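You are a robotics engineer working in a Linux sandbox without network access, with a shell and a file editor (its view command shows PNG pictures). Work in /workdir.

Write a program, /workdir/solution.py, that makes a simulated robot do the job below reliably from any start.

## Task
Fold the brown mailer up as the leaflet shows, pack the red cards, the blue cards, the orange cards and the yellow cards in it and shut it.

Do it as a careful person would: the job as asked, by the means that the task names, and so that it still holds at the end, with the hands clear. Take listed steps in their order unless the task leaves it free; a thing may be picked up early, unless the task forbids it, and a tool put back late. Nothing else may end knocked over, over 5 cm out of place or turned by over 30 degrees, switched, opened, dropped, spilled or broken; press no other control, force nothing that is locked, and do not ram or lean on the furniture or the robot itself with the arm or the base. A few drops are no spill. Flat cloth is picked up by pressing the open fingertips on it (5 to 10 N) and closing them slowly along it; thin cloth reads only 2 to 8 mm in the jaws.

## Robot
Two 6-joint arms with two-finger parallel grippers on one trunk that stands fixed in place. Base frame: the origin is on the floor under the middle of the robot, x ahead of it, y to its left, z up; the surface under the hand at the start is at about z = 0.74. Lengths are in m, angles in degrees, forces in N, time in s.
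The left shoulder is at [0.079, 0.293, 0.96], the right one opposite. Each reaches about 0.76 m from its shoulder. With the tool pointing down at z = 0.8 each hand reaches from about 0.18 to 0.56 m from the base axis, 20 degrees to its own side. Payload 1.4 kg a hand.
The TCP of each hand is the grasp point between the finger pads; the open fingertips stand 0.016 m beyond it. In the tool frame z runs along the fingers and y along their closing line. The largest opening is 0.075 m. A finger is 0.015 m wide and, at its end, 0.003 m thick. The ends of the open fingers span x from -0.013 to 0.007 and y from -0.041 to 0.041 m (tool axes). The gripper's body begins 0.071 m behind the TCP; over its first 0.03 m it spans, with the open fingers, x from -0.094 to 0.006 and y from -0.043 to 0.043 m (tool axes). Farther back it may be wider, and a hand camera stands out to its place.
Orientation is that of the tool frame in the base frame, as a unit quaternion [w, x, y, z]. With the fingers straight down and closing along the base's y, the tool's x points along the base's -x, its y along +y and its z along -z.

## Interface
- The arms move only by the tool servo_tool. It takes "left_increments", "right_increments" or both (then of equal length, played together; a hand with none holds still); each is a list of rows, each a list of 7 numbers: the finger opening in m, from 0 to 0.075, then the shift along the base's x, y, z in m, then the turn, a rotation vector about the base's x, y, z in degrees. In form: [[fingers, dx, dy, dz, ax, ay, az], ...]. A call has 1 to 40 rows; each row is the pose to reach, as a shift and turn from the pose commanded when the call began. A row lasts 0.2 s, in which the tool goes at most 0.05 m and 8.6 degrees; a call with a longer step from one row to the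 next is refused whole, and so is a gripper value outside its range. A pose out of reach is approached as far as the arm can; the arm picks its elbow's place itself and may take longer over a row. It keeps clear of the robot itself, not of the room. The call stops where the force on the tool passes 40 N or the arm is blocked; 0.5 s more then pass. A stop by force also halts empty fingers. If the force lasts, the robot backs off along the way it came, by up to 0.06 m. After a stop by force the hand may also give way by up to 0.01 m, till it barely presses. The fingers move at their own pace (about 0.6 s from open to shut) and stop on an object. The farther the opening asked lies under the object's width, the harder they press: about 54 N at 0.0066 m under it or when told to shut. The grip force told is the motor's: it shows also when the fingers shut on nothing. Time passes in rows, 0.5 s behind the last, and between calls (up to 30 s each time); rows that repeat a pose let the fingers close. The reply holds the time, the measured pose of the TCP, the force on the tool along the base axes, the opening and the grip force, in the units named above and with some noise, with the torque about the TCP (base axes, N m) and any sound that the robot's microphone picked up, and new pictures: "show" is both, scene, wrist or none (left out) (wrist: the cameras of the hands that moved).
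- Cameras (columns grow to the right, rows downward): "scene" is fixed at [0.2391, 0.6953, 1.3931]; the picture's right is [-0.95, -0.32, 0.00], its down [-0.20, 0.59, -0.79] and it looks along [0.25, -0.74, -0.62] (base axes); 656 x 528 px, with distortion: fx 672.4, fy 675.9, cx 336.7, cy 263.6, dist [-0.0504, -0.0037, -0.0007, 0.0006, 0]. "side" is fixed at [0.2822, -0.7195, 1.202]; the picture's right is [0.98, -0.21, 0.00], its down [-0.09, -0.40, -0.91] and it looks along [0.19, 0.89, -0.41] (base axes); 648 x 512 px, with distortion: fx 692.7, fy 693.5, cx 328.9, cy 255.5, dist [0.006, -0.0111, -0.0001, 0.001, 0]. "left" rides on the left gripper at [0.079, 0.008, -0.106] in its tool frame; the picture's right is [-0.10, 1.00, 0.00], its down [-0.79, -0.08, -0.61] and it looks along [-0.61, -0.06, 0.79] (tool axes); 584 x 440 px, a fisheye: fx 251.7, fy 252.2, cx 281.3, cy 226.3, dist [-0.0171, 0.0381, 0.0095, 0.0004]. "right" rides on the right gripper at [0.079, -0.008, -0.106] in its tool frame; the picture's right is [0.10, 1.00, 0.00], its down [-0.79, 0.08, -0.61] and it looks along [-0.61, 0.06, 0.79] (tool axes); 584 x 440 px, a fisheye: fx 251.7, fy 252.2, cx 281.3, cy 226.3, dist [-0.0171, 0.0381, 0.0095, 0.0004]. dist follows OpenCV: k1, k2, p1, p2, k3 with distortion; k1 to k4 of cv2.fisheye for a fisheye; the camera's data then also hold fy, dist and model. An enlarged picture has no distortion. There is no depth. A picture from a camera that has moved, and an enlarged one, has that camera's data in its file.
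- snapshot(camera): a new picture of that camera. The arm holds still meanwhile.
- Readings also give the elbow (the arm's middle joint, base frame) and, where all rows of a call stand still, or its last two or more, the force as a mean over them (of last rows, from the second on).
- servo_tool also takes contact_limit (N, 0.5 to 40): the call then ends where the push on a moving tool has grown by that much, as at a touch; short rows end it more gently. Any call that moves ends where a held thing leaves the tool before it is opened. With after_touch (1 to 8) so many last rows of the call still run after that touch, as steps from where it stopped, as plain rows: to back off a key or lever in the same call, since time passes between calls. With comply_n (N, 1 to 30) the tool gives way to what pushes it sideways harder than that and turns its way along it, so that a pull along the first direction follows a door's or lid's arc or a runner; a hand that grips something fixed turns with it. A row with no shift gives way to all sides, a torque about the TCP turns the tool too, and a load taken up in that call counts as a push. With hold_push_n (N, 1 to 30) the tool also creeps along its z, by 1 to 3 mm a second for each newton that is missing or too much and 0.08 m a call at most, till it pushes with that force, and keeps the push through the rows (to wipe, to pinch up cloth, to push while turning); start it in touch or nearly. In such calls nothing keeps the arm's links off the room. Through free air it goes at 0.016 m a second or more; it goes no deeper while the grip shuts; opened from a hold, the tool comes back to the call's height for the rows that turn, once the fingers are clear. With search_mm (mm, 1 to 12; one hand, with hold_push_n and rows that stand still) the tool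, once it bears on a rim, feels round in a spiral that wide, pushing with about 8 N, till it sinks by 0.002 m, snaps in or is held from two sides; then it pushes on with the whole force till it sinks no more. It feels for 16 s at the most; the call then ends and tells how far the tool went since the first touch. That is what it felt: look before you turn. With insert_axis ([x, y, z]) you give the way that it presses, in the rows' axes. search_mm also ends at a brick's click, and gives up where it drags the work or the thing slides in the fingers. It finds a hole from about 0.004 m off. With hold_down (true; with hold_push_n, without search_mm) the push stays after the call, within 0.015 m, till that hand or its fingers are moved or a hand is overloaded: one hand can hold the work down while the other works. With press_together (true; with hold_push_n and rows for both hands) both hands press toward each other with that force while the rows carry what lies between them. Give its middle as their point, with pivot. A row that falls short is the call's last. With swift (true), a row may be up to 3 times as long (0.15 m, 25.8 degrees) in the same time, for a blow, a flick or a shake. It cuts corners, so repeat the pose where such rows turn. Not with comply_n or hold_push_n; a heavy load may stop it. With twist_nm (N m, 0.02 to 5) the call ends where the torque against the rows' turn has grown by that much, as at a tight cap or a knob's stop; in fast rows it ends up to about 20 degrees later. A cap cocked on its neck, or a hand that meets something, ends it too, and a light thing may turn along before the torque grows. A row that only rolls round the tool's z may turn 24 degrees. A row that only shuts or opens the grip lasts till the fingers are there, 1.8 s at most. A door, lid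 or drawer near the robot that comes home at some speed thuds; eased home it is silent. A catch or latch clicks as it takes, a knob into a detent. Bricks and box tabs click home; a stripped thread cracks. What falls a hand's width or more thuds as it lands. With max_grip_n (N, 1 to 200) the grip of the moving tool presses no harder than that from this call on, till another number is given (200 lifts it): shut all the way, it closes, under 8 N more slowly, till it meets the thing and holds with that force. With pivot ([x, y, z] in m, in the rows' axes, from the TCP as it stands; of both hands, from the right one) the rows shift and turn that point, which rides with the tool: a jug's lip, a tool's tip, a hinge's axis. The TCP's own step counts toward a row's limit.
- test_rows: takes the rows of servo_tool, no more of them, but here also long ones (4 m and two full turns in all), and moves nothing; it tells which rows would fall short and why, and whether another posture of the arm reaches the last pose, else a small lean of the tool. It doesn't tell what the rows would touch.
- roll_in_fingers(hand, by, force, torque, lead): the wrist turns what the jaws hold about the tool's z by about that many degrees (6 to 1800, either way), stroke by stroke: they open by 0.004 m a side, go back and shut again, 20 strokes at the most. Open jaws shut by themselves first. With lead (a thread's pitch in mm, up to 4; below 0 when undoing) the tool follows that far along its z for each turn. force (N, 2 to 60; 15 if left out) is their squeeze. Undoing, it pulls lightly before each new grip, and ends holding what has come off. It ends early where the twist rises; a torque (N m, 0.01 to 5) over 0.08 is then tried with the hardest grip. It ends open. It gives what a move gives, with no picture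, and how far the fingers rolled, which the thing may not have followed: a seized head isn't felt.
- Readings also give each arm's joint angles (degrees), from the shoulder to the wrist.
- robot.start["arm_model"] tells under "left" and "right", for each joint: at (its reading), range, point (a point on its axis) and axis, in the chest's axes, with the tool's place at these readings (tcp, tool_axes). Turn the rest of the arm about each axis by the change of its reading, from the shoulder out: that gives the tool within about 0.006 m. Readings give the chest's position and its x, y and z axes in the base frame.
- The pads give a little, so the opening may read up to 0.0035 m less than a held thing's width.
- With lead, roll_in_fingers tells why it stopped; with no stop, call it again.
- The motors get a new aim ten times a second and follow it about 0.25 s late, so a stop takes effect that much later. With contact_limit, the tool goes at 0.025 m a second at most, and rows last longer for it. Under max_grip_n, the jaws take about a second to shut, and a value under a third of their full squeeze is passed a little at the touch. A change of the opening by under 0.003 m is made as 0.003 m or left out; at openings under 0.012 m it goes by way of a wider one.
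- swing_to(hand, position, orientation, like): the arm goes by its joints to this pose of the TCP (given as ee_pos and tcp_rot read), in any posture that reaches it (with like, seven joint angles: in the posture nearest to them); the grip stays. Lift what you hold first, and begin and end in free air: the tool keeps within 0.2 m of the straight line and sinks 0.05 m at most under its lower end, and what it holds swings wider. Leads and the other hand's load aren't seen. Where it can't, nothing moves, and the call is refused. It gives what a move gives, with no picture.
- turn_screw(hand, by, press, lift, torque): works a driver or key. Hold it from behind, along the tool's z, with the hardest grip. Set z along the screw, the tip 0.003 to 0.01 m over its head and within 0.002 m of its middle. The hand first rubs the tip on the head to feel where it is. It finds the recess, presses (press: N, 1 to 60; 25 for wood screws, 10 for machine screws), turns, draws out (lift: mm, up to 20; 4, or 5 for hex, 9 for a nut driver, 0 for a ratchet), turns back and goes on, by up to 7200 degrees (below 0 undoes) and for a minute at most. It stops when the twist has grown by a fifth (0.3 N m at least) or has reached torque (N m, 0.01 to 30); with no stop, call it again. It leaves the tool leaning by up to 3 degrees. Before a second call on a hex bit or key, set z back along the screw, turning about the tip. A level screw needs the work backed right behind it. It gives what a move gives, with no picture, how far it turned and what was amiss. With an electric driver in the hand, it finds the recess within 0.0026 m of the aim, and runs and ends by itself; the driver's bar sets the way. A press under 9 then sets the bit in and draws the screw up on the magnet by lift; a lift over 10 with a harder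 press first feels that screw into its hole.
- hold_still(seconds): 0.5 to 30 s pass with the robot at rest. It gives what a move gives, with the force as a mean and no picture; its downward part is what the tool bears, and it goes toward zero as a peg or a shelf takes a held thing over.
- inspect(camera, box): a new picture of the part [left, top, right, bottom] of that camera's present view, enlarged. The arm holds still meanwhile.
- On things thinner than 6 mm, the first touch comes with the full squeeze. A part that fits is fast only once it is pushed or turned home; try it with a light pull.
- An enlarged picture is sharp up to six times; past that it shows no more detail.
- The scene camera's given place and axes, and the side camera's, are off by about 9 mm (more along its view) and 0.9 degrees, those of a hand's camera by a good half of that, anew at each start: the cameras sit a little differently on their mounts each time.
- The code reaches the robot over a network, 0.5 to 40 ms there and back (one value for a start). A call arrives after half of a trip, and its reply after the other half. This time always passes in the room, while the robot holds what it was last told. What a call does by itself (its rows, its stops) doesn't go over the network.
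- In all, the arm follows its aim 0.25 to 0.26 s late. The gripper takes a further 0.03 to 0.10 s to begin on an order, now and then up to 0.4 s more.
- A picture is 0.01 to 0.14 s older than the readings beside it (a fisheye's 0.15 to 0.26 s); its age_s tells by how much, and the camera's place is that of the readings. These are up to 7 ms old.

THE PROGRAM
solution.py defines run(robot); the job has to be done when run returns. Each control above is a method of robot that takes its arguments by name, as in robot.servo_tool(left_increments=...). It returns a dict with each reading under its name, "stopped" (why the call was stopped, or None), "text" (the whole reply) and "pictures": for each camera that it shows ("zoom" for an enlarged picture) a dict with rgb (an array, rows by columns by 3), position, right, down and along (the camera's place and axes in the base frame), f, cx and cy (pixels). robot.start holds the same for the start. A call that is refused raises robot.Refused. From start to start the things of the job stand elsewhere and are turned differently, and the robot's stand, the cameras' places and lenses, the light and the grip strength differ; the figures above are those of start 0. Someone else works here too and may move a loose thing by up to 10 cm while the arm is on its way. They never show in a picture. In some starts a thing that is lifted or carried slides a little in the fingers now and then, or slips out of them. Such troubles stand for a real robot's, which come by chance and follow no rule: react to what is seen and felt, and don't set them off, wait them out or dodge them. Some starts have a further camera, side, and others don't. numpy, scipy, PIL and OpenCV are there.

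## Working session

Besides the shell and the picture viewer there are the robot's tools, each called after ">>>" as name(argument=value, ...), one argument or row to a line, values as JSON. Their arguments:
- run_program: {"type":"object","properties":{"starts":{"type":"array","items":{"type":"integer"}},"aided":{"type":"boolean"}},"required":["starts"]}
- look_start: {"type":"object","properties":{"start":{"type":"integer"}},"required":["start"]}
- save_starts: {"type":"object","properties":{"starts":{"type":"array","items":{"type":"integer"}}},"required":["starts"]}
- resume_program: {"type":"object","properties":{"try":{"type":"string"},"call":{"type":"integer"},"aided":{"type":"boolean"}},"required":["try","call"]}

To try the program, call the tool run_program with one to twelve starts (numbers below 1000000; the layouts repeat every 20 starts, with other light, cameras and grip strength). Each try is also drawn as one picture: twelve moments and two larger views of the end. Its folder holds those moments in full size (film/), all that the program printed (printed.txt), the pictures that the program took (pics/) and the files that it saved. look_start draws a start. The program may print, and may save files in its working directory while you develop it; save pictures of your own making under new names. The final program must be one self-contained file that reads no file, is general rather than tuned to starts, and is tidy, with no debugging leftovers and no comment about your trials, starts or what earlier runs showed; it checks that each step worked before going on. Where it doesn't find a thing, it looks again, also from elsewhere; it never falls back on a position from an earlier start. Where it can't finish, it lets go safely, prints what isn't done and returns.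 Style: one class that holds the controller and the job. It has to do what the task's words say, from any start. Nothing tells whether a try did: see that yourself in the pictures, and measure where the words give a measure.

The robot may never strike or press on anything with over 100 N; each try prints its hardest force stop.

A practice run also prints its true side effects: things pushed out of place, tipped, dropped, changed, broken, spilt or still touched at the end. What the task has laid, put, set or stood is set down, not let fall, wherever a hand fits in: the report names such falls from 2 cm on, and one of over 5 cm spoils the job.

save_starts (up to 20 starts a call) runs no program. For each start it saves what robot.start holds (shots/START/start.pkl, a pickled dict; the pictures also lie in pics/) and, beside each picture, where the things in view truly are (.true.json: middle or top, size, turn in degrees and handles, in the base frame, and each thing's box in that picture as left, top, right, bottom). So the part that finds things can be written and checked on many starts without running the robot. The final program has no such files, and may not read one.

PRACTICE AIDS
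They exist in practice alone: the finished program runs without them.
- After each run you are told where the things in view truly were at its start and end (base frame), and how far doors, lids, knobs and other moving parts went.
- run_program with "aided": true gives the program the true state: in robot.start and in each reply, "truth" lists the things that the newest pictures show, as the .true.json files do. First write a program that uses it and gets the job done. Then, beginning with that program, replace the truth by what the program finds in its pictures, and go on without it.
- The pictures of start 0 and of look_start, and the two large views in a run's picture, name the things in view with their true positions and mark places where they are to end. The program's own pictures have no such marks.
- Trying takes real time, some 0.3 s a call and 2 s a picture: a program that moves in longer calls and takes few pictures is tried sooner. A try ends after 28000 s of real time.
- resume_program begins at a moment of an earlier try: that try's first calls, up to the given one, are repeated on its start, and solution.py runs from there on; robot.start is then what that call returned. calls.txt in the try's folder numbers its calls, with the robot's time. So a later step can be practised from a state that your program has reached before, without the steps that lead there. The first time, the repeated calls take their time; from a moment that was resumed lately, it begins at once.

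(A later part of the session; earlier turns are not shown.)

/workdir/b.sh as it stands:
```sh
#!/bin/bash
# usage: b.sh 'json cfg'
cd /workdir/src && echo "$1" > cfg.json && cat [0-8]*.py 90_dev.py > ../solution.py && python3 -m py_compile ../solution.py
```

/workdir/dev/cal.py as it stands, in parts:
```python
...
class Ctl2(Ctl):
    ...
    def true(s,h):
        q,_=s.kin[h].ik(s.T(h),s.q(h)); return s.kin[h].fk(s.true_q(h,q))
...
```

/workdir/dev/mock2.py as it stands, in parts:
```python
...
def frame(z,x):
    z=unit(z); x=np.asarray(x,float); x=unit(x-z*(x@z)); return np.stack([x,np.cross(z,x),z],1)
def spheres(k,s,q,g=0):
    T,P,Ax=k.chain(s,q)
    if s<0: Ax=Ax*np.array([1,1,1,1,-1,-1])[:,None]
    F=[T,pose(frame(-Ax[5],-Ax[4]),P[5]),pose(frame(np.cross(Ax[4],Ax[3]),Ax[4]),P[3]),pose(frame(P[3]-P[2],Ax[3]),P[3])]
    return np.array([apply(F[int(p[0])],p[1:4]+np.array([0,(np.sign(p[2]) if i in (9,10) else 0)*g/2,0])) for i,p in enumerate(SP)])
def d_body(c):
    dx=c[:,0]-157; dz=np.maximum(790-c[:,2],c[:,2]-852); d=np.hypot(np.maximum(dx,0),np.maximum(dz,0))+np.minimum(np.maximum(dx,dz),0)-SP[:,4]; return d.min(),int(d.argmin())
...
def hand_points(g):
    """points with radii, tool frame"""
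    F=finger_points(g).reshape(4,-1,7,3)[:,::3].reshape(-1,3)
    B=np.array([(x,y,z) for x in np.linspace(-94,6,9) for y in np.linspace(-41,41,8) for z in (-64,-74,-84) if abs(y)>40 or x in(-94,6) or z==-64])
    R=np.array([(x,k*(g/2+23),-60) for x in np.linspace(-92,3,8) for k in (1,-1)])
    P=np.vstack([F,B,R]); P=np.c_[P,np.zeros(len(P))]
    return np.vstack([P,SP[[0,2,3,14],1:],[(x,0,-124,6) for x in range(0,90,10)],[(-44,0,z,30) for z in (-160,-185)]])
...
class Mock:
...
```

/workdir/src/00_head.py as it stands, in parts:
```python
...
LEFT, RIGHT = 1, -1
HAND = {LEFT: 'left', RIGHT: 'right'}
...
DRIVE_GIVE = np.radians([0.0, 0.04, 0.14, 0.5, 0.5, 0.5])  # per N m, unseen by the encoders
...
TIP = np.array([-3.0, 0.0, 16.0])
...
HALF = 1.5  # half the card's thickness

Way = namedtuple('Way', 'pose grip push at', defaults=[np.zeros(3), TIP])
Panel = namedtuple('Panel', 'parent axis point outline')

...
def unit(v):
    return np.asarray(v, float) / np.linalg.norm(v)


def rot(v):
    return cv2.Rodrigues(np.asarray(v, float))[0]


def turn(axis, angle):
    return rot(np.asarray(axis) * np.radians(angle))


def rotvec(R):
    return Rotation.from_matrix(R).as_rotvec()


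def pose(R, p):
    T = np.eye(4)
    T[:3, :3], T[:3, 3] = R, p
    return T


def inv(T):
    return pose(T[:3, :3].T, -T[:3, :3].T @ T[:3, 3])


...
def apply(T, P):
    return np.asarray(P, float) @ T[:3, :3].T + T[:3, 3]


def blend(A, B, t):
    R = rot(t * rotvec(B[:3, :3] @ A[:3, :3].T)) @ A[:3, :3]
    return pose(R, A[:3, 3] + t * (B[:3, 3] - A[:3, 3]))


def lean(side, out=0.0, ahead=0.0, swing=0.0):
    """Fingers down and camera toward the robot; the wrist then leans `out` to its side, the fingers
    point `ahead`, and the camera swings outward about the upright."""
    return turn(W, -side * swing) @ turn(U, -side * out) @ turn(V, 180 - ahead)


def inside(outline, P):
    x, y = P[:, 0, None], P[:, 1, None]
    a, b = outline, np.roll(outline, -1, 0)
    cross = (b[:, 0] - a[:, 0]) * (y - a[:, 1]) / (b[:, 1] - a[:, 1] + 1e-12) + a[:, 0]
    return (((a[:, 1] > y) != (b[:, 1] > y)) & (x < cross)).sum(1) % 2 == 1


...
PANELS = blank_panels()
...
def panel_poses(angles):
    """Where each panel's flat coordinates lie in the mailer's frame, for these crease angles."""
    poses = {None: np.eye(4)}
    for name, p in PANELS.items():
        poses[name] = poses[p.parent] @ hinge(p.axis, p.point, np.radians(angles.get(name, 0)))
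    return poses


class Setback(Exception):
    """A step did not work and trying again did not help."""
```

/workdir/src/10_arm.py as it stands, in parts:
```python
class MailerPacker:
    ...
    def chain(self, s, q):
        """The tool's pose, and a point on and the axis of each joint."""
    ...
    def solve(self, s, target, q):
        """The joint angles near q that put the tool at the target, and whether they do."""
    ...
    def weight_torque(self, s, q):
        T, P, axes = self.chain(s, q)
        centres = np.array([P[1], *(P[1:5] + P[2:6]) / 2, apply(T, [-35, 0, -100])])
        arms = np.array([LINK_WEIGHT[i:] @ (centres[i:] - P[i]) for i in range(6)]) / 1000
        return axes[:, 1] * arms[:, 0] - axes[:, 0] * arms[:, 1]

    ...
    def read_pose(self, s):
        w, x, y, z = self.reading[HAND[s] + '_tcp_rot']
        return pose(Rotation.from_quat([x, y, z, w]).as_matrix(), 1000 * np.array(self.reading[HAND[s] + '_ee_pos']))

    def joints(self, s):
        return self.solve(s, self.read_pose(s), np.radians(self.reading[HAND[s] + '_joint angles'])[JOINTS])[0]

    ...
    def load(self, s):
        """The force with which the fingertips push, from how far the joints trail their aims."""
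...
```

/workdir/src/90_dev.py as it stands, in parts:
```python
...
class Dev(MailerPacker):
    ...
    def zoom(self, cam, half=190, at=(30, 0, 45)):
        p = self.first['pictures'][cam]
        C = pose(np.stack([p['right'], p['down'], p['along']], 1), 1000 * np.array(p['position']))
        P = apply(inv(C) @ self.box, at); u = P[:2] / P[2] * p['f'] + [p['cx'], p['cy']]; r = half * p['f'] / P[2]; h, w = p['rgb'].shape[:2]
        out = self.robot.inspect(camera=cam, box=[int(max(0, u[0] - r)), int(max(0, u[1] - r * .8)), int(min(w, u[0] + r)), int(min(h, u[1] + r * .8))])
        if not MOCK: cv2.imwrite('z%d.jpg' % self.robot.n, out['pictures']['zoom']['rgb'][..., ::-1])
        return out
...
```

View /workdir/tmp/m1.png

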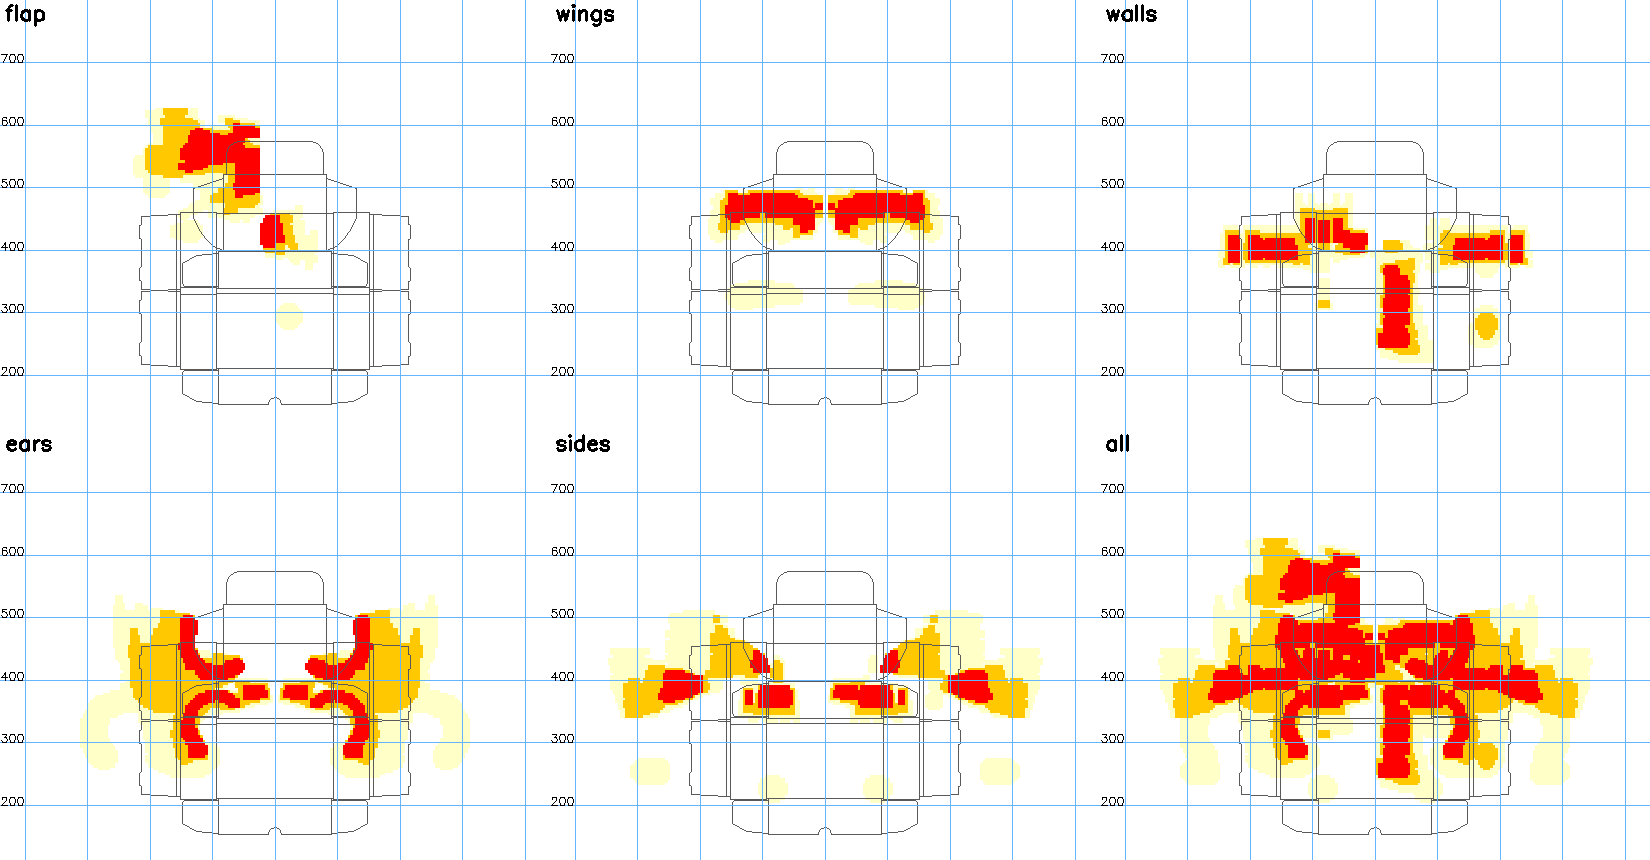

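```bash
cd /workdir; cat > src/05_vision.py <<'E'
E
python3 - <<'E'
s=open('/workdir/src/00_head.py').read()
a=s.index('class Setback')
open('/workdir/src/00_head.py','w').write(s[:a])
s2=s[a:]
open('/workdir/src/08_class.py','w').write(s2)
E
cat > src/05_vision.py <<'E'
def rim(outline, step=5):
    """Points along an outline, and the outward direction at each."""
    points, normals = [], []
    for a, b in zip(outline, np.roll(outline, -1, 0)):
        count = max(1, round(np.linalg.norm(b - a) / step))
        normal = unit([b[1] - a[1], a[0] - b[0]])
        points += [a + (b - a) * (i + 0.5) / count for i in range(count)]
        normals += [-normal if inside(outline, ((a + b) / 2 + normal)[None])[0] else normal] * count
    return np.c_[points, np.zeros(len(points))], np.c_[normals, np.zeros(len(points))]


RIM, RIM_OUT = map(np.concatenate, zip(*(rim(p.outline) for p in PANELS.values())))
RIM_PANEL = np.concatenate([[i] * len(rim(p.outline)[0]) for i, p in enumerate(PANELS.values())])


def frames(box, angles):
    poses = panel_poses(angles)
    return box @ np.array([poses[name] for name in PANELS])


def carried(poses, P):
    return np.einsum('nij,nj->ni', poses[:, :3, :3], P) + poses[:, :3, 3]


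def first_hit(poses, eye, P, own):
    """How far behind each point the ray from the eye meets a panel other than the point's own."""
    behind = np.full(len(P), np.inf)
    for i, (T, panel) in enumerate(zip(poses, PANELS.values())):
        e, Q = apply(inv(T), eye), apply(inv(T), P)
        t = e[2] / (e[2] - Q[:, 2] + 1e-9)
        hit = e + t[:, None] * (Q - e)
        near = np.flatnonzero((own != i) & (t > 0) & (hit[:, :2] > panel.outline.min(0)).all(1) & (hit[:, :2] < panel.outline.max(0)).all(1))
        near = near[inside(panel.outline, hit[near])]
        behind[near] = np.minimum(behind[near], (t[near] - 1) * np.linalg.norm(Q[near] - e, axis=1))
    return behind


def visible_rim(poses, eye, panels):
    """Of these panels' faces toward the eye, the rim points that show: their numbers and flat coordinates."""
    index = np.flatnonzero(np.isin(RIM_PANEL, panels))
    own = RIM_PANEL[index]
    T = poses[own]
    facing = ((eye - carried(T, RIM[index])) * T[:, :3, 2]).sum(1) / np.linalg.norm(eye - carried(T, RIM[index]), axis=1)
    flat = RIM[index] + HALF * np.sign(facing)[:, None] * W
    shows = (np.abs(facing) > 0.15) & (first_hit(poses, eye, carried(T, flat - 3.5 * RIM_OUT[index]), own) > 0)
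    for beyond in (1, 3):
        shows &= first_hit(poses, eye, carried(T, RIM[index] + beyond * RIM_OUT[index]), own) > 2.5
    return index[shows], flat[shows]


def project(picture, P):
    """The pixels of points in the camera's frame."""
    fisheye = picture.get('model') == 'fisheye'
    radius = np.hypot(P[..., 0], P[..., 1]) + 1e-9
    angle = np.minimum(np.arctan2(radius, P[..., 2]), 1.4 if fisheye else 0.85)
    t = angle if fisheye else np.tan(angle)
    t = t * np.polyval([*list(picture.get('dist', []))[:4 if fisheye else 2][::-1], 1], t * t)
    focal = picture['f'], picture.get('fy', picture['f'])
    return P[..., :2] * (t / radius)[..., None] * focal + (picture['cx'], picture['cy'])


def sample(image, pixels):
    return cv2.remap(image, pixels.astype(np.float32), None, cv2.INTER_LINEAR)


def camera_pose(picture):
    axes = Rotation.from_matrix(np.c_[picture['right'], picture['down'], picture['along']])
    return pose(axes.as_matrix(), 1000 * np.array(picture['position']))


def materials(rgb):
    """A picture's masks of card, table and paper and of the packs' colours, and its shading."""
    r, g, b = cv2.GaussianBlur(rgb.astype(np.float32), (0, 0), 0.7).transpose(2, 0, 1)
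    red, yellow = (r - g) / (r + g + 8), (g - b) / (g + b + 8)
    masks = dict(card=(red > 0.045) & (red < 0.21) & (yellow > 0.06) & (yellow < 0.35) & (r > 30),
                 table=(red < -0.025) & (yellow > -0.02) & (g > 25),
                 paper=(np.abs(red) < 0.06) & (np.abs(yellow - 0.03) < 0.075) & (g > 120),
                 red=(red > 0.3) & (yellow < 0.6 * red),
                 orange=(red > 0.18) & (yellow > 0.35) & (yellow >= 0.9 * red),
                 yellow=(red > 0) & (red < 0.16) & (yellow > 0.37),
                 blue=(red < -0.08) & (yellow < -0.08))
    return {'shade': np.log(r + 12), **{name: mask.astype(np.float32) for name, mask in masks.items()}}


def pixels(view, P):
    return project(view.picture, apply(inv(view.eye), P))


def from_above(view, material, height):
    """A material's mask on the map's grid, at a height over the table."""
    return sample(view.maps[material], pixels(view, GRID + height * W))


def edge_evidence(view, poses, reach, panels=range(len(PANELS))):
    """Searches the picture across each visible rim point for the end of a plain card face. Gives the
    points' numbers and flat coordinates, their pixels and normals, and the evidence in half pixels."""
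    index, flat = visible_rim(poses, view.eye[:3, 3], panels)
    T, out = poses[RIM_PANEL[index]], RIM_OUT[index]
    at, along, beyond = (pixels(view, carried(T, flat + d)) for d in (0, np.cross(out, W), out))
    normal = (along - at)[:, ::-1] * (1, -1)
    normal *= (np.sign((normal * (beyond - at)).sum(1)) / (np.linalg.norm(normal, axis=1) + 1e-9))[:, None]
    lines = at[:, None] + np.arange(-reach - 7, reach + 1.1, 0.5)[:, None] * normal[:, None]
    if not len(at):
        return index, flat, at, normal, np.zeros((0, 4 * reach + 1))
    shade, card, table = (sample(view.maps[name], lines) for name in ('shade', 'card', 'table'))
    step = np.abs(shade[:, 4:] - shade[:, :-4])
    rough = np.max([step[:, i:i - 12] for i in range(7)], 0)
    evidence = np.tanh(np.maximum(0, step[:, 12:] - 1.2 * rough - 0.02) / 0.2)
    return index, flat, at, normal, (evidence - 0.3) * card[:, 8:-8] - 0.5 * table[:, 8:-8]


def support(views, box, angles, panels=range(len(PANELS)), reach=1):
    """For each rim point that the views should show, how well they do."""
    poses = frames(box, angles)
    return np.concatenate([edge_evidence(view, poses, reach, panels)[4].max(1) for view in views])


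def nudged(T, x):
    return T @ pose(rot(np.radians(x[3:])), x[:3])


def refine(views, box, angles, play, loose, reaches):
    """Fits the mailer's place, the crease angles in `loose` and the cameras' poses to the pictures' edges.
    `play` and `loose` tell how far each may be off; gives all three anew."""
    spread = np.r_[play, list(loose.values()), np.ravel([np.repeat(view.play, 3) for view in views])]
    first = 3 + len(loose)

    def state(x):
        x = x * spread
        return (nudged(box, np.r_[x[:2], 0, 0, 0, x[2]]), {**angles, **{n: angles.get(n, 0) + d for n, d in zip(loose, x[3:])}},
                [view._replace(eye=nudged(view.eye, d)) for view, d in zip(views, x[first:].reshape(-1, 6))])

    def offsets(x, matches):
        *mailer, seen = state(x)
        poses = frames(*mailer)
        return np.concatenate([((pixels(view, carried(poses[own], flat)) - target) * normal).sum(1)
                               for view, (own, flat, target, normal) in zip(seen, matches)])

    x = np.zeros(len(spread))
    for reach in reaches:
        *mailer, seen = state(x)
        matches = []
        for view in seen:
            index, flat, at, normal, evidence = edge_evidence(view, frames(*mailer), reach)
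            shifts = np.linspace(-reach, reach, evidence.shape[1])
            peak = shifts[(evidence - 0.3 * np.abs(shifts) / reach).argmax(1)]
            weights = np.maximum(0, evidence) ** 2 * (np.abs(shifts - peak[:, None]) <= 1.5)
            good = weights.max(1) > 0.01
            target = at[good] + normal[good] * (weights[good] @ shifts / weights[good].sum(1))[:, None]
            matches.append((RIM_PANEL[index[good]], flat[good], target, normal[good]))
        error = offsets(x, matches)
        J = np.array([offsets(x + d, matches) - error for d in 1e-4 * np.eye(len(x))]).T / 1e-4
        step, scale = np.zeros(len(x)), max(0.7, reach / 4)
        for _ in range(6):
            weights = 0.4 / scale ** 2 / (1 + ((error + J @ step) / scale) ** 2) ** 1.5
            step = -np.linalg.solve(J.T @ (J * weights[:, None]) + np.eye(len(x)), J.T @ (weights * error) + x)
        x += step
    return state(x)


def footprint(outlines, grid=None):
    """A mask on the map's grid of what these outlines cover."""
    mask = np.zeros(GRID.shape[:2], np.uint8)
    for outline in outlines:
        cells = (np.asarray(outline)[:, 1::-1] - GRID[0, 0, 1::-1]) / CELL
        cv2.fillPoly(mask, [np.int32(np.round(16 * cells))], 1, shift=4)
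    return mask


def panel_corners(box, angles):
    return [apply(T, np.c_[p.outline, np.zeros(len(p.outline))]) for T, p in zip(frames(box, angles), PANELS.values())]


def find_blank(views, yaws):
    """The flat blank's rough place, from its shape against the table."""
    seen = sum(from_above(view, 'card', 3) - from_above(view, 'table', 3) for view in views)
    middle, best = GRID[88, 88], (-np.inf, None)
    seen = cv2.copyMakeBorder(seen, 88, 88, 88, 88, cv2.BORDER_CONSTANT, value=0)
    for yaw in yaws:
        shape = footprint(panel_corners(pose(turn(W, yaw), middle), {}))[:177, :177]
        depth = cv2.distanceTransform(shape, cv2.DIST_L2, 3) - cv2.distanceTransform(1 - shape, cv2.DIST_L2, 3)
        scores = cv2.matchTemplate(seen, np.float32(np.where(depth > 7, 0.4, np.sign(depth) * (depth > -7))), cv2.TM_CCORR)
        if scores.max() > best[0]:
            best = scores.max(), pose(turn(W, yaw), GRID[np.unravel_index(scores.argmax(), scores.shape)] + HALF * W)
    return best[1]


E
python3 - <<'E'
s=open('/workdir/src/00_head.py').read()
s=s.replace("""
Way = namedtuple""","""TABLE = 740.0
CELL = 4.0
GRID = np.stack(np.meshgrid(np.arange(80, 880, CELL), np.arange(-520, 520, CELL), TABLE, indexing='ij'), -1)[:, :, 0]

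View = namedtuple('View', 'picture maps eye play')
Way = namedtuple""")
open('/workdir/src/00_head.py','w').write(s)
E
cat > tmp/v1.py <<'E'
import pickle,sys,time,glob
exec(open('/workdir/src/00_head.py').read()+open('/workdir/src/05_vision.py').read())
np.set_printoptions(precision=2,suppress=True,linewidth=170)
old=pickle.load(open('/workdir/tmp/a1.pkl','rb')); res={}
for s in (14,5,2):
    D=pickle.load(open(f'/workdir/runs/004_start{s}/log.pkl','rb')); t=D['start']['truth'][0]; out=[]; t0=time.time(); res[s]=[]
    for e,o in zip(D['log'],old[s]):
        p=e['pic']; v=View(p,materials(p['rgb']),camera_pose(p),(15,3))
        box=find_blank([v],t['yaw']+90+np.arange(-10,11,2.5))
        box,_,(v2,)=refine([v],box,{},(20,20,5),{},(16,12,8,6,4,3,2,2))
        sup=support([v2],box,{}); X=inv(v2.eye)@box; Xo=o['X'].copy(); Xo[:3,3]*=1000
        d=X@inv(Xo); tip=np.array([0,0,140.]); out.append(np.r_[(sup>0.2).sum(),(sup<-0.15).sum(),o['n'],apply(d,tip)-tip,np.degrees(rotvec(d[:3,:3]))])
        res[s].append(dict(cam=e['cam'],X=X,r=e['r'],pic={k:v for k,v in p.items() if k!='rgb'},good=(sup>0.2).sum(),bad=(sup<-0.15).sum()))
    out=np.array(out); print(s,'%.2f s each'%((time.time()-t0)/len(out)),'median',np.median(out,0),'mad',np.median(np.abs(out-np.median(out,0)),0)[3:]); print(out[np.abs(out[:,3:6]).max(1)>2.5])
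pickle.dump(res,open('/workdir/tmp/v1.pkl','wb'))
E
python3 tmp/v1.py
```

```text
14 0.13 s each median [256.     9.   320.     0.02  -0.09   0.24   0.01   0.     0.  ] mad [0.14 0.12 0.09 0.04 0.02 0.02]
[[ 59.   197.    42.    37.03  -5.55  -1.57  -2.41  -7.02  -2.55]
 [185.   146.   362.    -3.67  10.53  28.18   1.47  -0.54   0.72]
 [ 68.   126.   226.    13.81   7.91  54.23   3.91   0.33  -3.5 ]
 [ 67.   150.    40.    14.07 -17.89  -0.72  -3.51   0.96  -3.26]
 [ 99.   110.   187.    16.71   9.61  79.39   2.31   0.4   -1.88]
 [ 87.   188.    48.   -79.1  -26.72  14.29   3.56   4.82   6.75]]
5 0.13 s each median [231.    13.5  292.     0.03   0.01   0.27   0.05   0.    -0.01] mad [0.13 0.11 0.11 0.04 0.03 0.03]
[[105.   172.    41.    44.55  21.53  -7.13  -0.46   3.57   9.68]]
2 0.13 s each median [264.    18.5  315.    -0.01  -0.11   0.25   0.03   0.    -0.  ] mad [0.12 0.1  0.09 0.03 0.03 0.02]
[]
```

```bash
cd /workdir; cat > tmp/v2.py <<'E'
import pickle,sys,time,glob,types
exec(''.join(open('/workdir/src/'+f).read() for f in ('00_head.py','05_vision.py','08_class.py','10_arm.py')) if 0 else open('/workdir/src/00_head.py').read()+open('/workdir/src/05_vision.py').read()+open('/workdir/src/08_class.py').read()+open('/workdir/src/10_arm.py').read())
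np.set_printoptions(precision=2,suppress=True,linewidth=170)
res=pickle.load(open('/workdir/tmp/v1.pkl','rb')); rng=np.random.default_rng(0)
for st in res:
    D=pickle.load(open(f'/workdir/runs/004_start{st}/log.pkl','rb')); j=MailerPacker(types.SimpleNamespace(start=D['start'])); t=D['start']['truth'][0]
    M0=pose(turn(W,t['yaw']+90),[*1000*np.array(t['centre'][:2]),741.5]); F=[]; last={}
    for e in res[st]:
        if e['cam'] not in('left','right'): continue
        s=LEFT if e['cam']=='left' else RIGHT; j.reading=e['r']; q=j.joints(s); d=np.tanh((q-last.get(s,q))/0.02); last[s]=q
        if e['good']>150 and e['bad']<0.3*e['good']: F.append((s,q,d,j.weight_torque(s,q),inv(j.read_pose(s))@camera_pose(e['pic']),inv(e['X'])))
    def fit(sub,sag,back):
        sp=np.r_[20,20,3,np.tile(np.r_[np.radians([1,1,1,2,2,2]),sag*np.radians([0,.04,.08,.1,.1,.1]),4,4,5,.5,.5,.5],2)]
        def err(x,F):
            x=x*sp; M=nudged(M0,np.r_[x[:2],0,0,0,x[2]]); out=[]
            for s,q,d,g,mount,eye in F:
                y=x[3:21] if s>0 else x[21:]
                T=nudged(j.chain(s,q+y[:6]+(DRIVE_GIVE+y[6:12])*g+back*d)[0]@mount,y[12:])@inv(mount)
                E=inv(M@eye@inv(mount))@T; out.append(np.r_[E[:3,3],3*np.degrees(rotvec(E[:3,:3]))])
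            return np.array(out)
        x=least_squares(lambda x:np.r_[err(x,sub).ravel()/0.7,x],np.zeros(39),loss='soft_l1',f_scale=2).x
        return x*sp,err(x,F)
    B=np.radians([-.12,0,0,0,0,0])
    for sag,back in ((1,B),(0,B),(1,0*B)):
        t0=time.time(); x,e=fit(F,sag,back); print(st,len(F),'sag',sag,'back',back[0]!=0,'rms',np.sqrt((e**2).mean(0)),'box',x[:3],'%.1fs'%(time.time()-t0))
    for n in (8,8,12):
        sub=[f for s in HAND for f in [[g for g in F if g[0]==s][i] for i in rng.permutation(sum(g[0]==s for g in F))[:n]]]
        x2,e=fit(sub,1,B); print('   n',n,'rms',np.sqrt((e**2).mean(0)),'box',x2[:3],'mount diff',(x2-x)[[15,16,17,33,34,35]])
E
python3 tmp/v2.py
```

```text
14 37 sag 1 back True rms [1.1  0.81 1.18 0.42 0.59 0.64] box [-10.14   1.54   0.23] 2.4s
14 37 sag 0 back True rms [1.14 0.85 1.18 0.43 0.62 0.62] box [-9.68  1.89  0.27] 2.4s
14 37 sag 1 back False rms [1.18 0.72 1.19 0.44 0.58 0.65] box [-11.02   1.31   0.23] 2.4s
   n 8 rms [1.16 1.02 1.27 0.46 0.64 0.65] box [-9.99  1.84  0.11] mount diff [ 0.35  0.02  0.09  0.11 -0.2   0.08]
   n 8 rms [1.17 1.03 1.21 0.54 0.7  0.62] box [-10.06   1.75   0.6 ] mount diff [-0.38 -0.45 -2.24 -0.06  0.02  0.3 ]
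   n 12 rms [1.14 0.79 1.28 0.47 0.67 0.66] box [-9.97  2.03  0.41] mount diff [ 0.12  0.12 -0.74 -0.44  0.26 -0.26]
5 38 sag 1 back True rms [0.69 0.72 0.83 0.43 0.4  0.58] box [-2.76 -1.45 -0.99] 2.5s
5 38 sag 0 back True rms [0.68 0.71 0.85 0.43 0.41 0.58] box [-2.99 -1.65 -1.01] 2.4s
5 38 sag 1 back False rms [0.96 0.76 0.84 0.43 0.41 0.6 ] box [-2.96 -1.55 -0.99] 2.6s
   n 8 rms [0.79 0.79 0.87 0.42 0.49 0.6 ] box [-2.86 -1.08 -0.95] mount diff [-0.2  -0.26 -0.49 -0.13  0.36 -0.71]
   n 8 rms [0.9  0.94 0.85 0.51 0.43 0.58] box [-2.3  -0.04 -0.89] mount diff [ 0.16  0.69 -1.01  0.05 -0.2   0.56]
   n 12 rms [0.75 0.73 0.83 0.45 0.43 0.57] box [-2.93 -0.93 -0.95] mount diff [-0.15 -0.33 -0.43 -0.21  0.01 -0.27]
2 43 sag 1 back True rms [0.62 0.71 0.77 0.35 0.41 0.4 ] box [-3.26  0.23  0.17] 3.2s
2 43 sag 0 back True rms [0.6  0.71 0.81 0.36 0.42 0.4 ] box [-3.52  0.09  0.16] 2.7s
2 43 sag 1 back False rms [0.93 0.9  0.79 0.33 0.41 0.42] box [-4.15  0.14  0.22] 2.7s
   n 8 rms [0.74 0.89 0.81 0.42 0.47 0.4 ] box [-3.83 -0.09  0.1 ] mount diff [-0.03  1.29 -1.97  0.08  0.03 -0.04]
   n 8 rms [0.7  0.78 0.88 0.38 0.43 0.4 ] box [-3.13  0.22  0.17] mount diff [ 0.25  1.41 -1.37  0.04  0.51 -0.95]
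   n 12 rms [0.71 0.8  0.76 0.38 0.4  0.39] box [-2.73 -0.46  0.12] mount diff [ 0.04  0.75 -0.85  0.05  0.22 -0.1 ]
```

```bash
cd /workdir; cat > tmp/v3.py <<'E'
exec(open('/workdir/tmp/v2.py').read().split('for st in res')[0])
for st in res:
    D=pickle.load(open(f'/workdir/runs/004_start{st}/log.pkl','rb')); j=MailerPacker(types.SimpleNamespace(start=D['start'])); t=D['start']['truth'][0]
    M0=pose(turn(W,t['yaw']+90),[*1000*np.array(t['centre'][:2]),741.5]); F=[]; last={}
    for e in res[st]:
        if e['cam'] not in('left','right'): continue
        s=LEFT if e['cam']=='left' else RIGHT; j.reading=e['r']; q=j.joints(s); d=np.tanh((q-last.get(s,q))/0.02); last[s]=q
        if e['good']>150 and e['bad']<0.3*e['good']: F.append((s,q,d,j.weight_torque(s,q),inv(j.read_pose(s))@camera_pose(e['pic']),inv(e['X'])))
    def fit(sub,box6=0,base=0,link=0,back=0):
        one=np.r_[np.radians([1,1,1,2,2,2]),4,4,5,.5,.5,.5,base*np.r_[5,5,5,.3,.3,0],link*np.r_[3,3,3,3,3],back*np.radians([.1]*6)]; n=len(one)
        sp=np.r_[20,20,5*box6,.5*box6,.5*box6,3,one,one]
        def err(x,F):
            x=x*sp; M=nudged(M0,x[:6]); out=[]
            for s,q,d,g,mount,eye in F:
                y=x[6:6+n] if s>0 else x[6+n:]
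                T,P,A=j.chain(s,q+y[:6]+DRIVE_GIVE*g+(B+y[23:29])*d); L=np.diff(P,axis=0); T[:3,3]+=y[18:23]@(L/(np.linalg.norm(L,axis=1)[:,None]+1e-6))
                O=pose(np.eye(3),P[0]); T=nudged(O,y[12:18])@inv(O)@T
                T=nudged(T@mount,y[6:12])@inv(mount)
                E=inv(M@eye@inv(mount))@T; out.append(np.r_[E[:3,3],3*np.degrees(rotvec(E[:3,:3]))])
            return np.array(out)
        r=least_squares(lambda x:np.r_[err(x,sub).ravel()/0.5,x],np.zeros(len(sp)),loss='soft_l1',f_scale=2,max_nfev=8); x=r.x
        return x*sp,err(x,F),r.cost,n
    B=np.radians([-.12,0,0,0,0,0])
    for kw in (dict(),dict(box6=1),dict(base=1),dict(link=1),dict(box6=1,back=1),dict(box6=1,base=1,link=1,back=1)):
        x,e,c,n=fit(F,**kw); print(st,kw,'cost %.0f'%c,'rms',np.sqrt((e**2).mean(0)),'box',x[:6])
        if len(kw)==4:
            for y in (x[6:6+n],x[6+n:]): print('     base',y[12:17],'link',y[18:23],'back',np.degrees(y[23:]))
E
python3 tmp/v3.py
```

```text
14 {} cost 239 rms [1.16 0.86 1.18 0.43 0.61 0.62] box [-9.56  1.81 -0.    0.    0.    0.23]
14 {'box6': 1} cost 219 rms [1.11 1.07 1.12 0.35 0.5  0.49] box [-10.63   1.65  -1.25   0.14   0.39   0.16]
14 {'base': 1} cost 235 rms [1.02 0.99 1.34 0.39 0.54 0.54] box [-9.37  0.4   0.    0.    0.    0.06]
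14 {'link': 1} cost 241 rms [1.07 0.94 1.23 0.42 0.61 0.63] box [-10.47   1.72   0.    -0.    -0.     0.26]
14 {'box6': 1, 'back': 1} cost 215 rms [1.1  1.06 1.1  0.35 0.51 0.49] box [-10.55   1.62  -1.34   0.14   0.39   0.17]
14 {'box6': 1, 'base': 1, 'link': 1, 'back': 1} cost 273 rms [1.19 1.3  1.26 0.42 0.62 0.56] box [-9.5   0.53 -0.94  0.06  0.14  0.17]
     base [ 1.44  0.7  -0.29  0.03 -0.01] link [-0.17 -0.52  0.07  0.12  0.67] back [-0.01 -0.01  0.01 -0.    0.   -0.  ]
     base [-0.84 -0.74  1.23 -0.02 -0.06] link [ 0.24 -0.01 -0.38 -0.82 -0.76] back [ 0.01 -0.01  0.01 -0.   -0.01  0.  ]
5 {} cost 150 rms [0.69 0.72 0.86 0.42 0.4  0.59] box [-3.04 -1.6  -0.    0.   -0.   -1.01]
5 {'box6': 1} cost 81 rms [0.58 0.56 0.37 0.4  0.29 0.33] box [-6.36 -1.98 -0.8  -0.1   0.93 -1.  ]
5 {'base': 1} cost 88 rms [0.59 0.59 0.44 0.37 0.31 0.34] box [-3.36 -0.52  0.    0.   -0.   -0.7 ]
5 {'link': 1} cost 137 rms [0.61 0.64 0.79 0.43 0.42 0.6 ] box [-3.86 -1.28 -0.   -0.   -0.   -0.92]
5 {'box6': 1, 'back': 1} cost 74 rms [0.52 0.52 0.36 0.38 0.33 0.31] box [-6.88 -1.76 -1.01 -0.1   0.97 -0.95]
5 {'box6': 1, 'base': 1, 'link': 1, 'back': 1} cost 69 rms [0.47 0.48 0.39 0.36 0.31 0.3 ] box [-7.08 -0.64 -1.64 -0.1   0.78 -0.66]
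     base [-1.32 -0.86 -0.75  0.11 -0.19] link [-2.3  -0.75 -0.54 -0.25 -0.25] back [ 0.02  0.01 -0.02  0.01 -0.05  0.  ]
     base [ 1.77  0.92  2.39 -0.   -0.08] link [-2.28 -0.71 -0.17  0.95  0.9 ] back [ 0.03  0.02  0.02  0.01 -0.06 -0.02]
2 {} cost 146 rms [0.6  0.71 0.84 0.39 0.42 0.41] box [-3.4  -0.04 -0.   -0.    0.    0.17]
2 {'box6': 1} cost 134 rms [0.53 0.81 0.55 0.47 0.55 0.28] box [-5.31  0.46 -0.35  0.03  0.52  0.16]
2 {'base': 1} cost 157 rms [0.65 0.8  0.81 0.45 0.47 0.38] box [-4.3   0.65 -0.    0.    0.    0.34]
2 {'link': 1} cost 137 rms [0.61 0.71 0.76 0.36 0.43 0.41] box [-3.82  0.57 -0.   -0.   -0.    0.23]
2 {'box6': 1, 'back': 1} cost 123 rms [0.5  0.8  0.52 0.43 0.52 0.26] box [-5.27  0.71 -0.83  0.05  0.55  0.18]
2 {'box6': 1, 'base': 1, 'link': 1, 'back': 1} cost 89 rms [0.43 0.55 0.49 0.34 0.42 0.24] box [-5.3   1.41 -2.14  0.02  0.13  0.38]
     base [-1.02 -1.66  1.36  0.34  0.01] link [-4.8  -0.4  -0.2   1.15  0.73] back [-0.01  0.    0.02 -0.   -0.03 -0.07]
     base [ 1.33  1.49  0.78 -0.39 -0.1 ] link [-1.83 -1.82 -0.26  1.39  0.5 ] back [ 0.   -0.01  0.04  0.   -0.06 -0.01]
```

```bash
cd /workdir; cat > tmp/v4.py <<'E'
import sys; sys.argv=['x']; sys.path.insert(0,'/workdir/dev')
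from mock2 import *
st=load(5); m=Mock(st); j=m.k; s=LEFT; rng=np.random.default_rng(0); pic=st['pictures']['left']
mount=inv(j.read_pose(s))@camera_pose(pic); q0=j.joints(s)
FING=np.zeros((440,584),np.uint8); cv2.fillPoly(FING,[np.int32([(130,300),(215,190),(360,190),(450,300),(400,440),(170,440)])],1)
RIMS={x0:carried(frames(pose(np.eye(3),[x0,0,741.5]),{})[RIM_PANEL[visible_rim(frames(np.eye(4),{}),np.array([0,0,400.]),range(17))[0]]],RIM[visible_rim(frames(np.eye(4),{}),np.array([0,0,400.]),range(17))[0]]) for x0 in (250,410)}
def T_of(c,y0=0): R=lean(s,*c[3:]); return pose(R,np.array([c[0],y0+c[1],741.5+c[2]])-R@TIP)
def ik(T):
    q=q0; A=j.chain(s,q0)[0]
    for t in (.33,.66,1): q,ok=j.solve(s,blend(A,T,t),q)
    lim=j.arm[s]['range']; mg=np.degrees(np.minimum(q-lim[:,0],lim[:,1]-q)); mg[2]-=13
    return q,(mg.min() if ok else -99)
def seen(T):
    out=[]
    for P in RIMS.values():
        C=T@mount; Pc=apply(inv(C),P); u=project(pic,Pc); ok=(np.hypot(*(u-[pic['cx'],pic['cy']]).T)<270)&(u[:,1]>5)&(u[:,1]<435)&(u[:,0]>5)&(u[:,0]<579)
        t=(852-P[:,2])/(C[2,3]-P[:,2]); ok&=(P[:,0]+t*(C[0,3]-P[:,0])>157)
        u=np.int32(u[ok]); out.append((FING[u[:,1],u[:,0]]==0).sum())
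    return min(out)
sp=np.r_[20,20,5,.7,.7,3,np.radians([1,1,1,2,2,2]),4,4,5,.5,.5,.5]
def jac(q,cam=True):
    def f(x):
        x=x*sp; T=j.chain(s,q+x[6:12])[0]; T0=j.chain(s,q)[0]
        if cam: T=nudged(T@mount,x[12:])@inv(mount)
        O=pose(np.eye(3),[330,0,740]); E=inv(T0)@nudged(O,x[:6])@inv(O)@T; return np.r_[apply(E,TIP),3*np.degrees(rotvec(E[:3,:3]))]
    return np.array([(f(d)-f(0*d))/1e-3 for d in 1e-3*np.eye(len(sp))]).T
work=[(475,130,0,0,33,0),(475,50,30,20,33,0),(573,40,0,0,38,90),(560,65,10,56,18,0),(273,40,0,0,20,90),(395,213,0,0,15,0),(395,208,3,44,24,0),(427,78,56,61,9,0),(380,-90,10,0,34,0),(380,34,0,0,28,84),(430,-90,30,0,32,10),(360,0,90,-12,28,90),(400,91,60,32,10,0)]
JW=np.vstack([jac(ik(T_of(c))[0],False)[:3] for c in work]); C=[]
while len(C)<500:
    c=(rng.choice(np.arange(280,521,40)),rng.choice(np.arange(-40,241,40)),rng.choice([100,130,160]),rng.choice(np.arange(-30,61,15)),rng.choice(np.arange(-30,46,15)),rng.choice(np.arange(-60,121,30))); ok=True
    for y0 in (-55,70):
        T=T_of(c,y0); Hp=hand_points(0); P=apply(T,Hp[:,:3])
        if (P[:,2]-Hp[:,3]).min()<825 or P[:,0].max()>600 or seen(T_of(c))<190: ok=False; break
        q,mg=ik(T)
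        if mg<12 or d_body(spheres(j,s,q))[0]<45 or spheres(j,s,q)[:,1].min()<y0-110: ok=False; break
    if ok: C.append((c,jac(ik(T_of(c))[0])/0.6))
def cost(S): return np.sqrt(np.trace(JW@np.linalg.solve(np.eye(len(sp))+sum(C[i][1].T@C[i][1] for i in S),JW.T))/len(work))
for n in (8,10):
    S=list(range(n))
    for _ in range(3):
        for k in range(n): S[k]=min((i for i in range(len(C)) if i not in S or i==S[k]),key=lambda i:cost(S[:k]+[i]+S[k+1:]))
    print(n,cost(list(range(n))),cost(S)); print(sorted([tuple(map(int,C[i][0]))+(int(seen(T_of(C[i][0]))),) for i in S],key=lambda c:c[5]))
E
./b.sh "$(cat src/cfg.json)"; time python3 tmp/v4.py
```

```text
8 1.3115442109604085 0.7506951724027502
[(400, 160, 100, 0, -30, -60, 227), (280, 0, 130, -15, -15, -60, 206), (280, -40, 160, 0, 45, 0, 212), (360, 160, 100, 60, 45, 30, 195), (360, 240, 130, 60, 45, 30, 213), (440, 240, 100, -30, 45, 60, 195), (320, 80, 100, 0, -30, 120, 201), (520, 80, 160, -15, 0, 120, 197)]
10 1.093325829778278 0.6881543411271046
[(280, 0, 130, -15, -15, -60, 206), (400, 160, 100, 0, -30, -60, 227), (280, 160, 160, -30, 45, 0, 197), (280, -40, 160, 0, 45, 0, 212), (360, 160, 100, 60, 45, 30, 195), (280, -40, 160, 30, 45, 30, 193), (360, 240, 130, 60, 45, 30, 213), (440, 240, 100, -30, 45, 60, 195), (520, 80, 160, -15, 0, 120, 197), (320, 80, 100, 0, -30, 120, 201)]
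real	0m16.860s
user	0m16.952s
sys	0m0.048s
```

```bash
cd /workdir; cat > tmp/v5.py <<'E'
import sys; sys.argv=['x']; sys.path.insert(0,'/workdir/dev')
from mock2 import *
im=np.full((900,900,3),255,np.uint8); COL=dict(red=(0,0,220),orange=(0,130,255),yellow=(0,200,200),blue=(220,60,0),card=(60,90,130),table=(0,150,0)); br=[]; tiles=[]
px=lambda a,b:(int(350+a*700),int(600-b*700))
for n in range(20):
    st=load(n); T={t['name']:t for t in st['truth']}; row=[]
    for cam,p in st['pictures'].items():
        v=View(p,materials(p['rgb']),camera_pose(p),(9,.9)); r,g,b=cv2.GaussianBlur(p['rgb'].astype(np.float32),(0,0),.7).transpose(2,0,1); A=(r-g)/(r+g+8); B=(g-b)/(g+b+8)
        d=json.load(open('/workdir/shots/%d/pics/000_%s.true.json'%(n,cam))); d={t['name']:t for t in (d if isinstance(d,list) else d.get('things',d))}
        for c in ('red','orange','yellow','blue'):
            if c+' cards' in d:
                l,t,rr,bb=d[c+' cards']['box']; sl=np.s_[max(t,0):bb,max(l,0):rr]; k=v.maps[c][sl]>0
                if k.sum()>60:
                    er=cv2.erode(np.uint8(k),np.ones((2,2)))>0
                    for i in np.flatnonzero(er)[::max(1,er.sum()//12)]: cv2.circle(im,px(A[sl].ravel()[i],B[sl].ravel()[i]),1,COL[c],-1)
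                    w=g[sl]>=np.percentile(np.minimum(g,b)[sl],97); w=np.minimum(g,b)[sl]>=np.percentile(np.minimum(g,b)[sl],95)
                    cv2.circle(im,px(np.median(A[sl][w]),np.median(B[sl][w])),2,(0,0,0),1); br.append((np.median(g[sl][w]),np.median(g[v.maps['table']>0])))
        for c in ('card','table'):
            k=cv2.erode(v.maps[c],np.ones((9,9)))>0
            if c=='card':
                M=T['brown mailer']; box=pose(turn(W,M['yaw']+90),[*1000*np.array(M['centre'][:2]),741.5]); u=pixels(v,apply(box,[(a,b,0) for a in (-30,30,100,180) for b in (-40,40)]))
                for x,y in np.int32(u):
                    if 0<=x<r.shape[1] and 0<=y<r.shape[0] and r[y,x]>100: cv2.circle(im,px(A[y,x],B[y,x]),1,COL[c],-1)
            else:
                u=pixels(v,np.array([(x,y,740.) for x in (350,450,550) for y in (-250,-150,150,200,-500,-560)]))
                for x,y in np.int32(u):
                    if 0<=x<r.shape[1] and 0<=y<r.shape[0] and g[y,x]>r[y,x]+3: cv2.circle(im,px(A[y,x],B[y,x]),1,COL[c],-1)
for a in np.arange(-.4,.8,.1): cv2.line(im,px(a,-.4),px(a,.85),(200,200,200) if abs(a)>.01 else (0,0,0)); cv2.line(im,px(-.5,a),px(.8,a),(200,200,200) if abs(a)>.01 else (0,0,0))
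cv2.imwrite('/workdir/tmp/m1.png',im); br=np.array(br); print(np.percentile(br,[2,10,50,90,98],axis=0))
E
python3 tmp/v5.py
```

```text
Traceback (most recent call last):
  File "/workdir/tmp/v5.py", line 12, in <module>
    l,t,rr,bb=d[c+' cards']['box']; sl=np.s_[max(t,0):bb,max(l,0):rr]; k=v.maps[c][sl]>0
              ~~~~~~~~~~~~~^^^^^^^
KeyError: 'box'
```

View /workdir/tmp/m1.png

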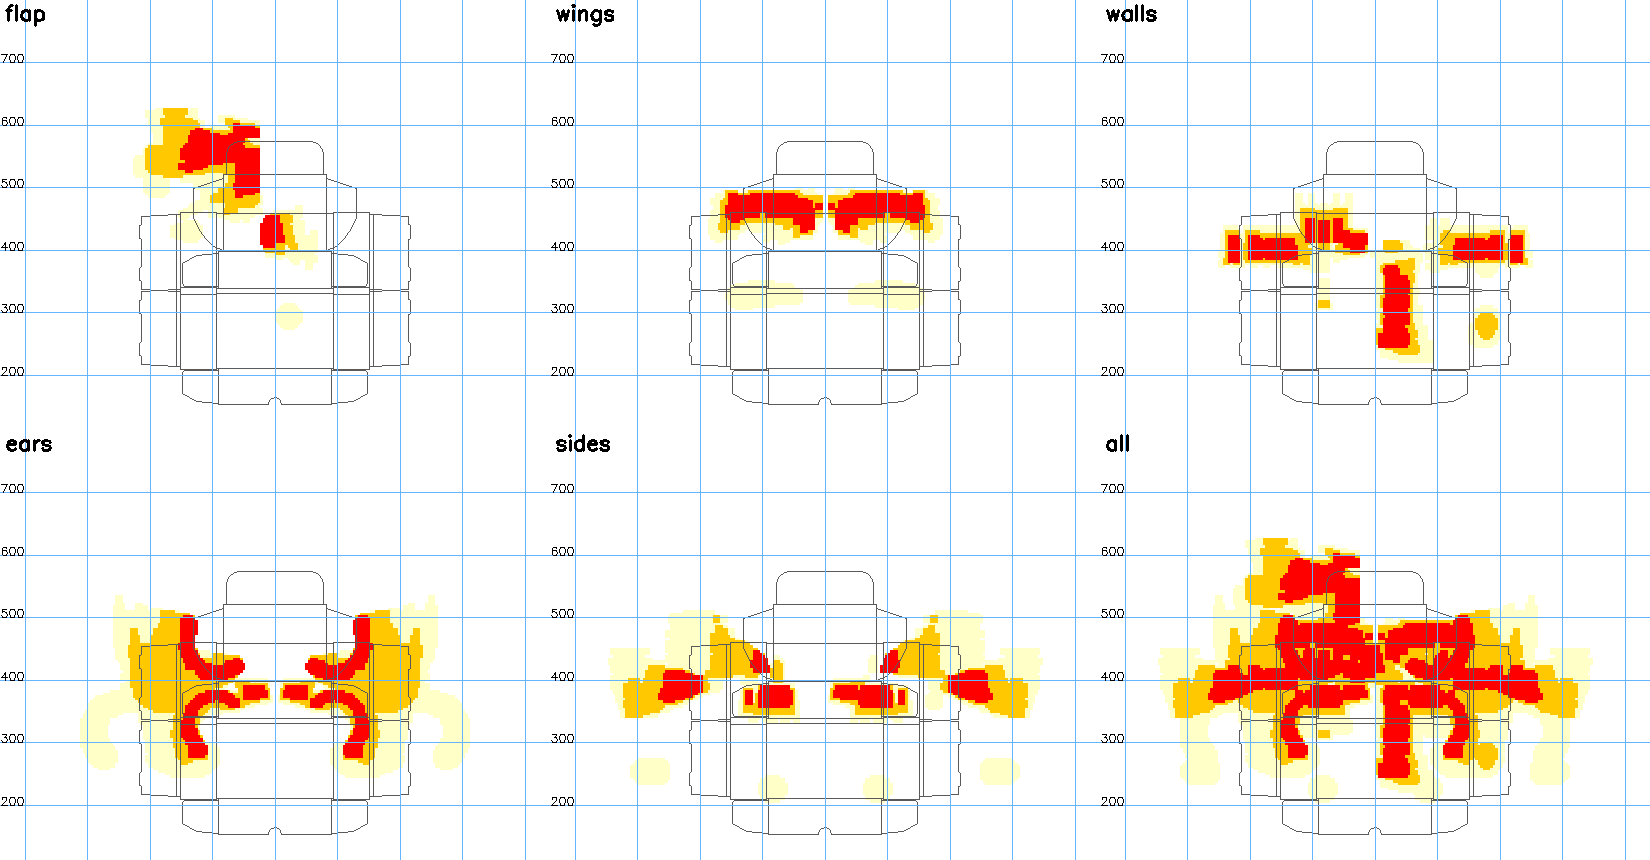

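```bash
cd /workdir; sed -i "s/if c+' cards' in d:/if 'box' in d.get(c+' cards',{}):/" tmp/v5.py; python3 tmp/v5.py && echo ok
```

```text
[[184.1  84.2]
 [195.   91.4]
 [216.5 105.1]
 [233.6 119.6]
 [241.9 127. ]]
ok
```

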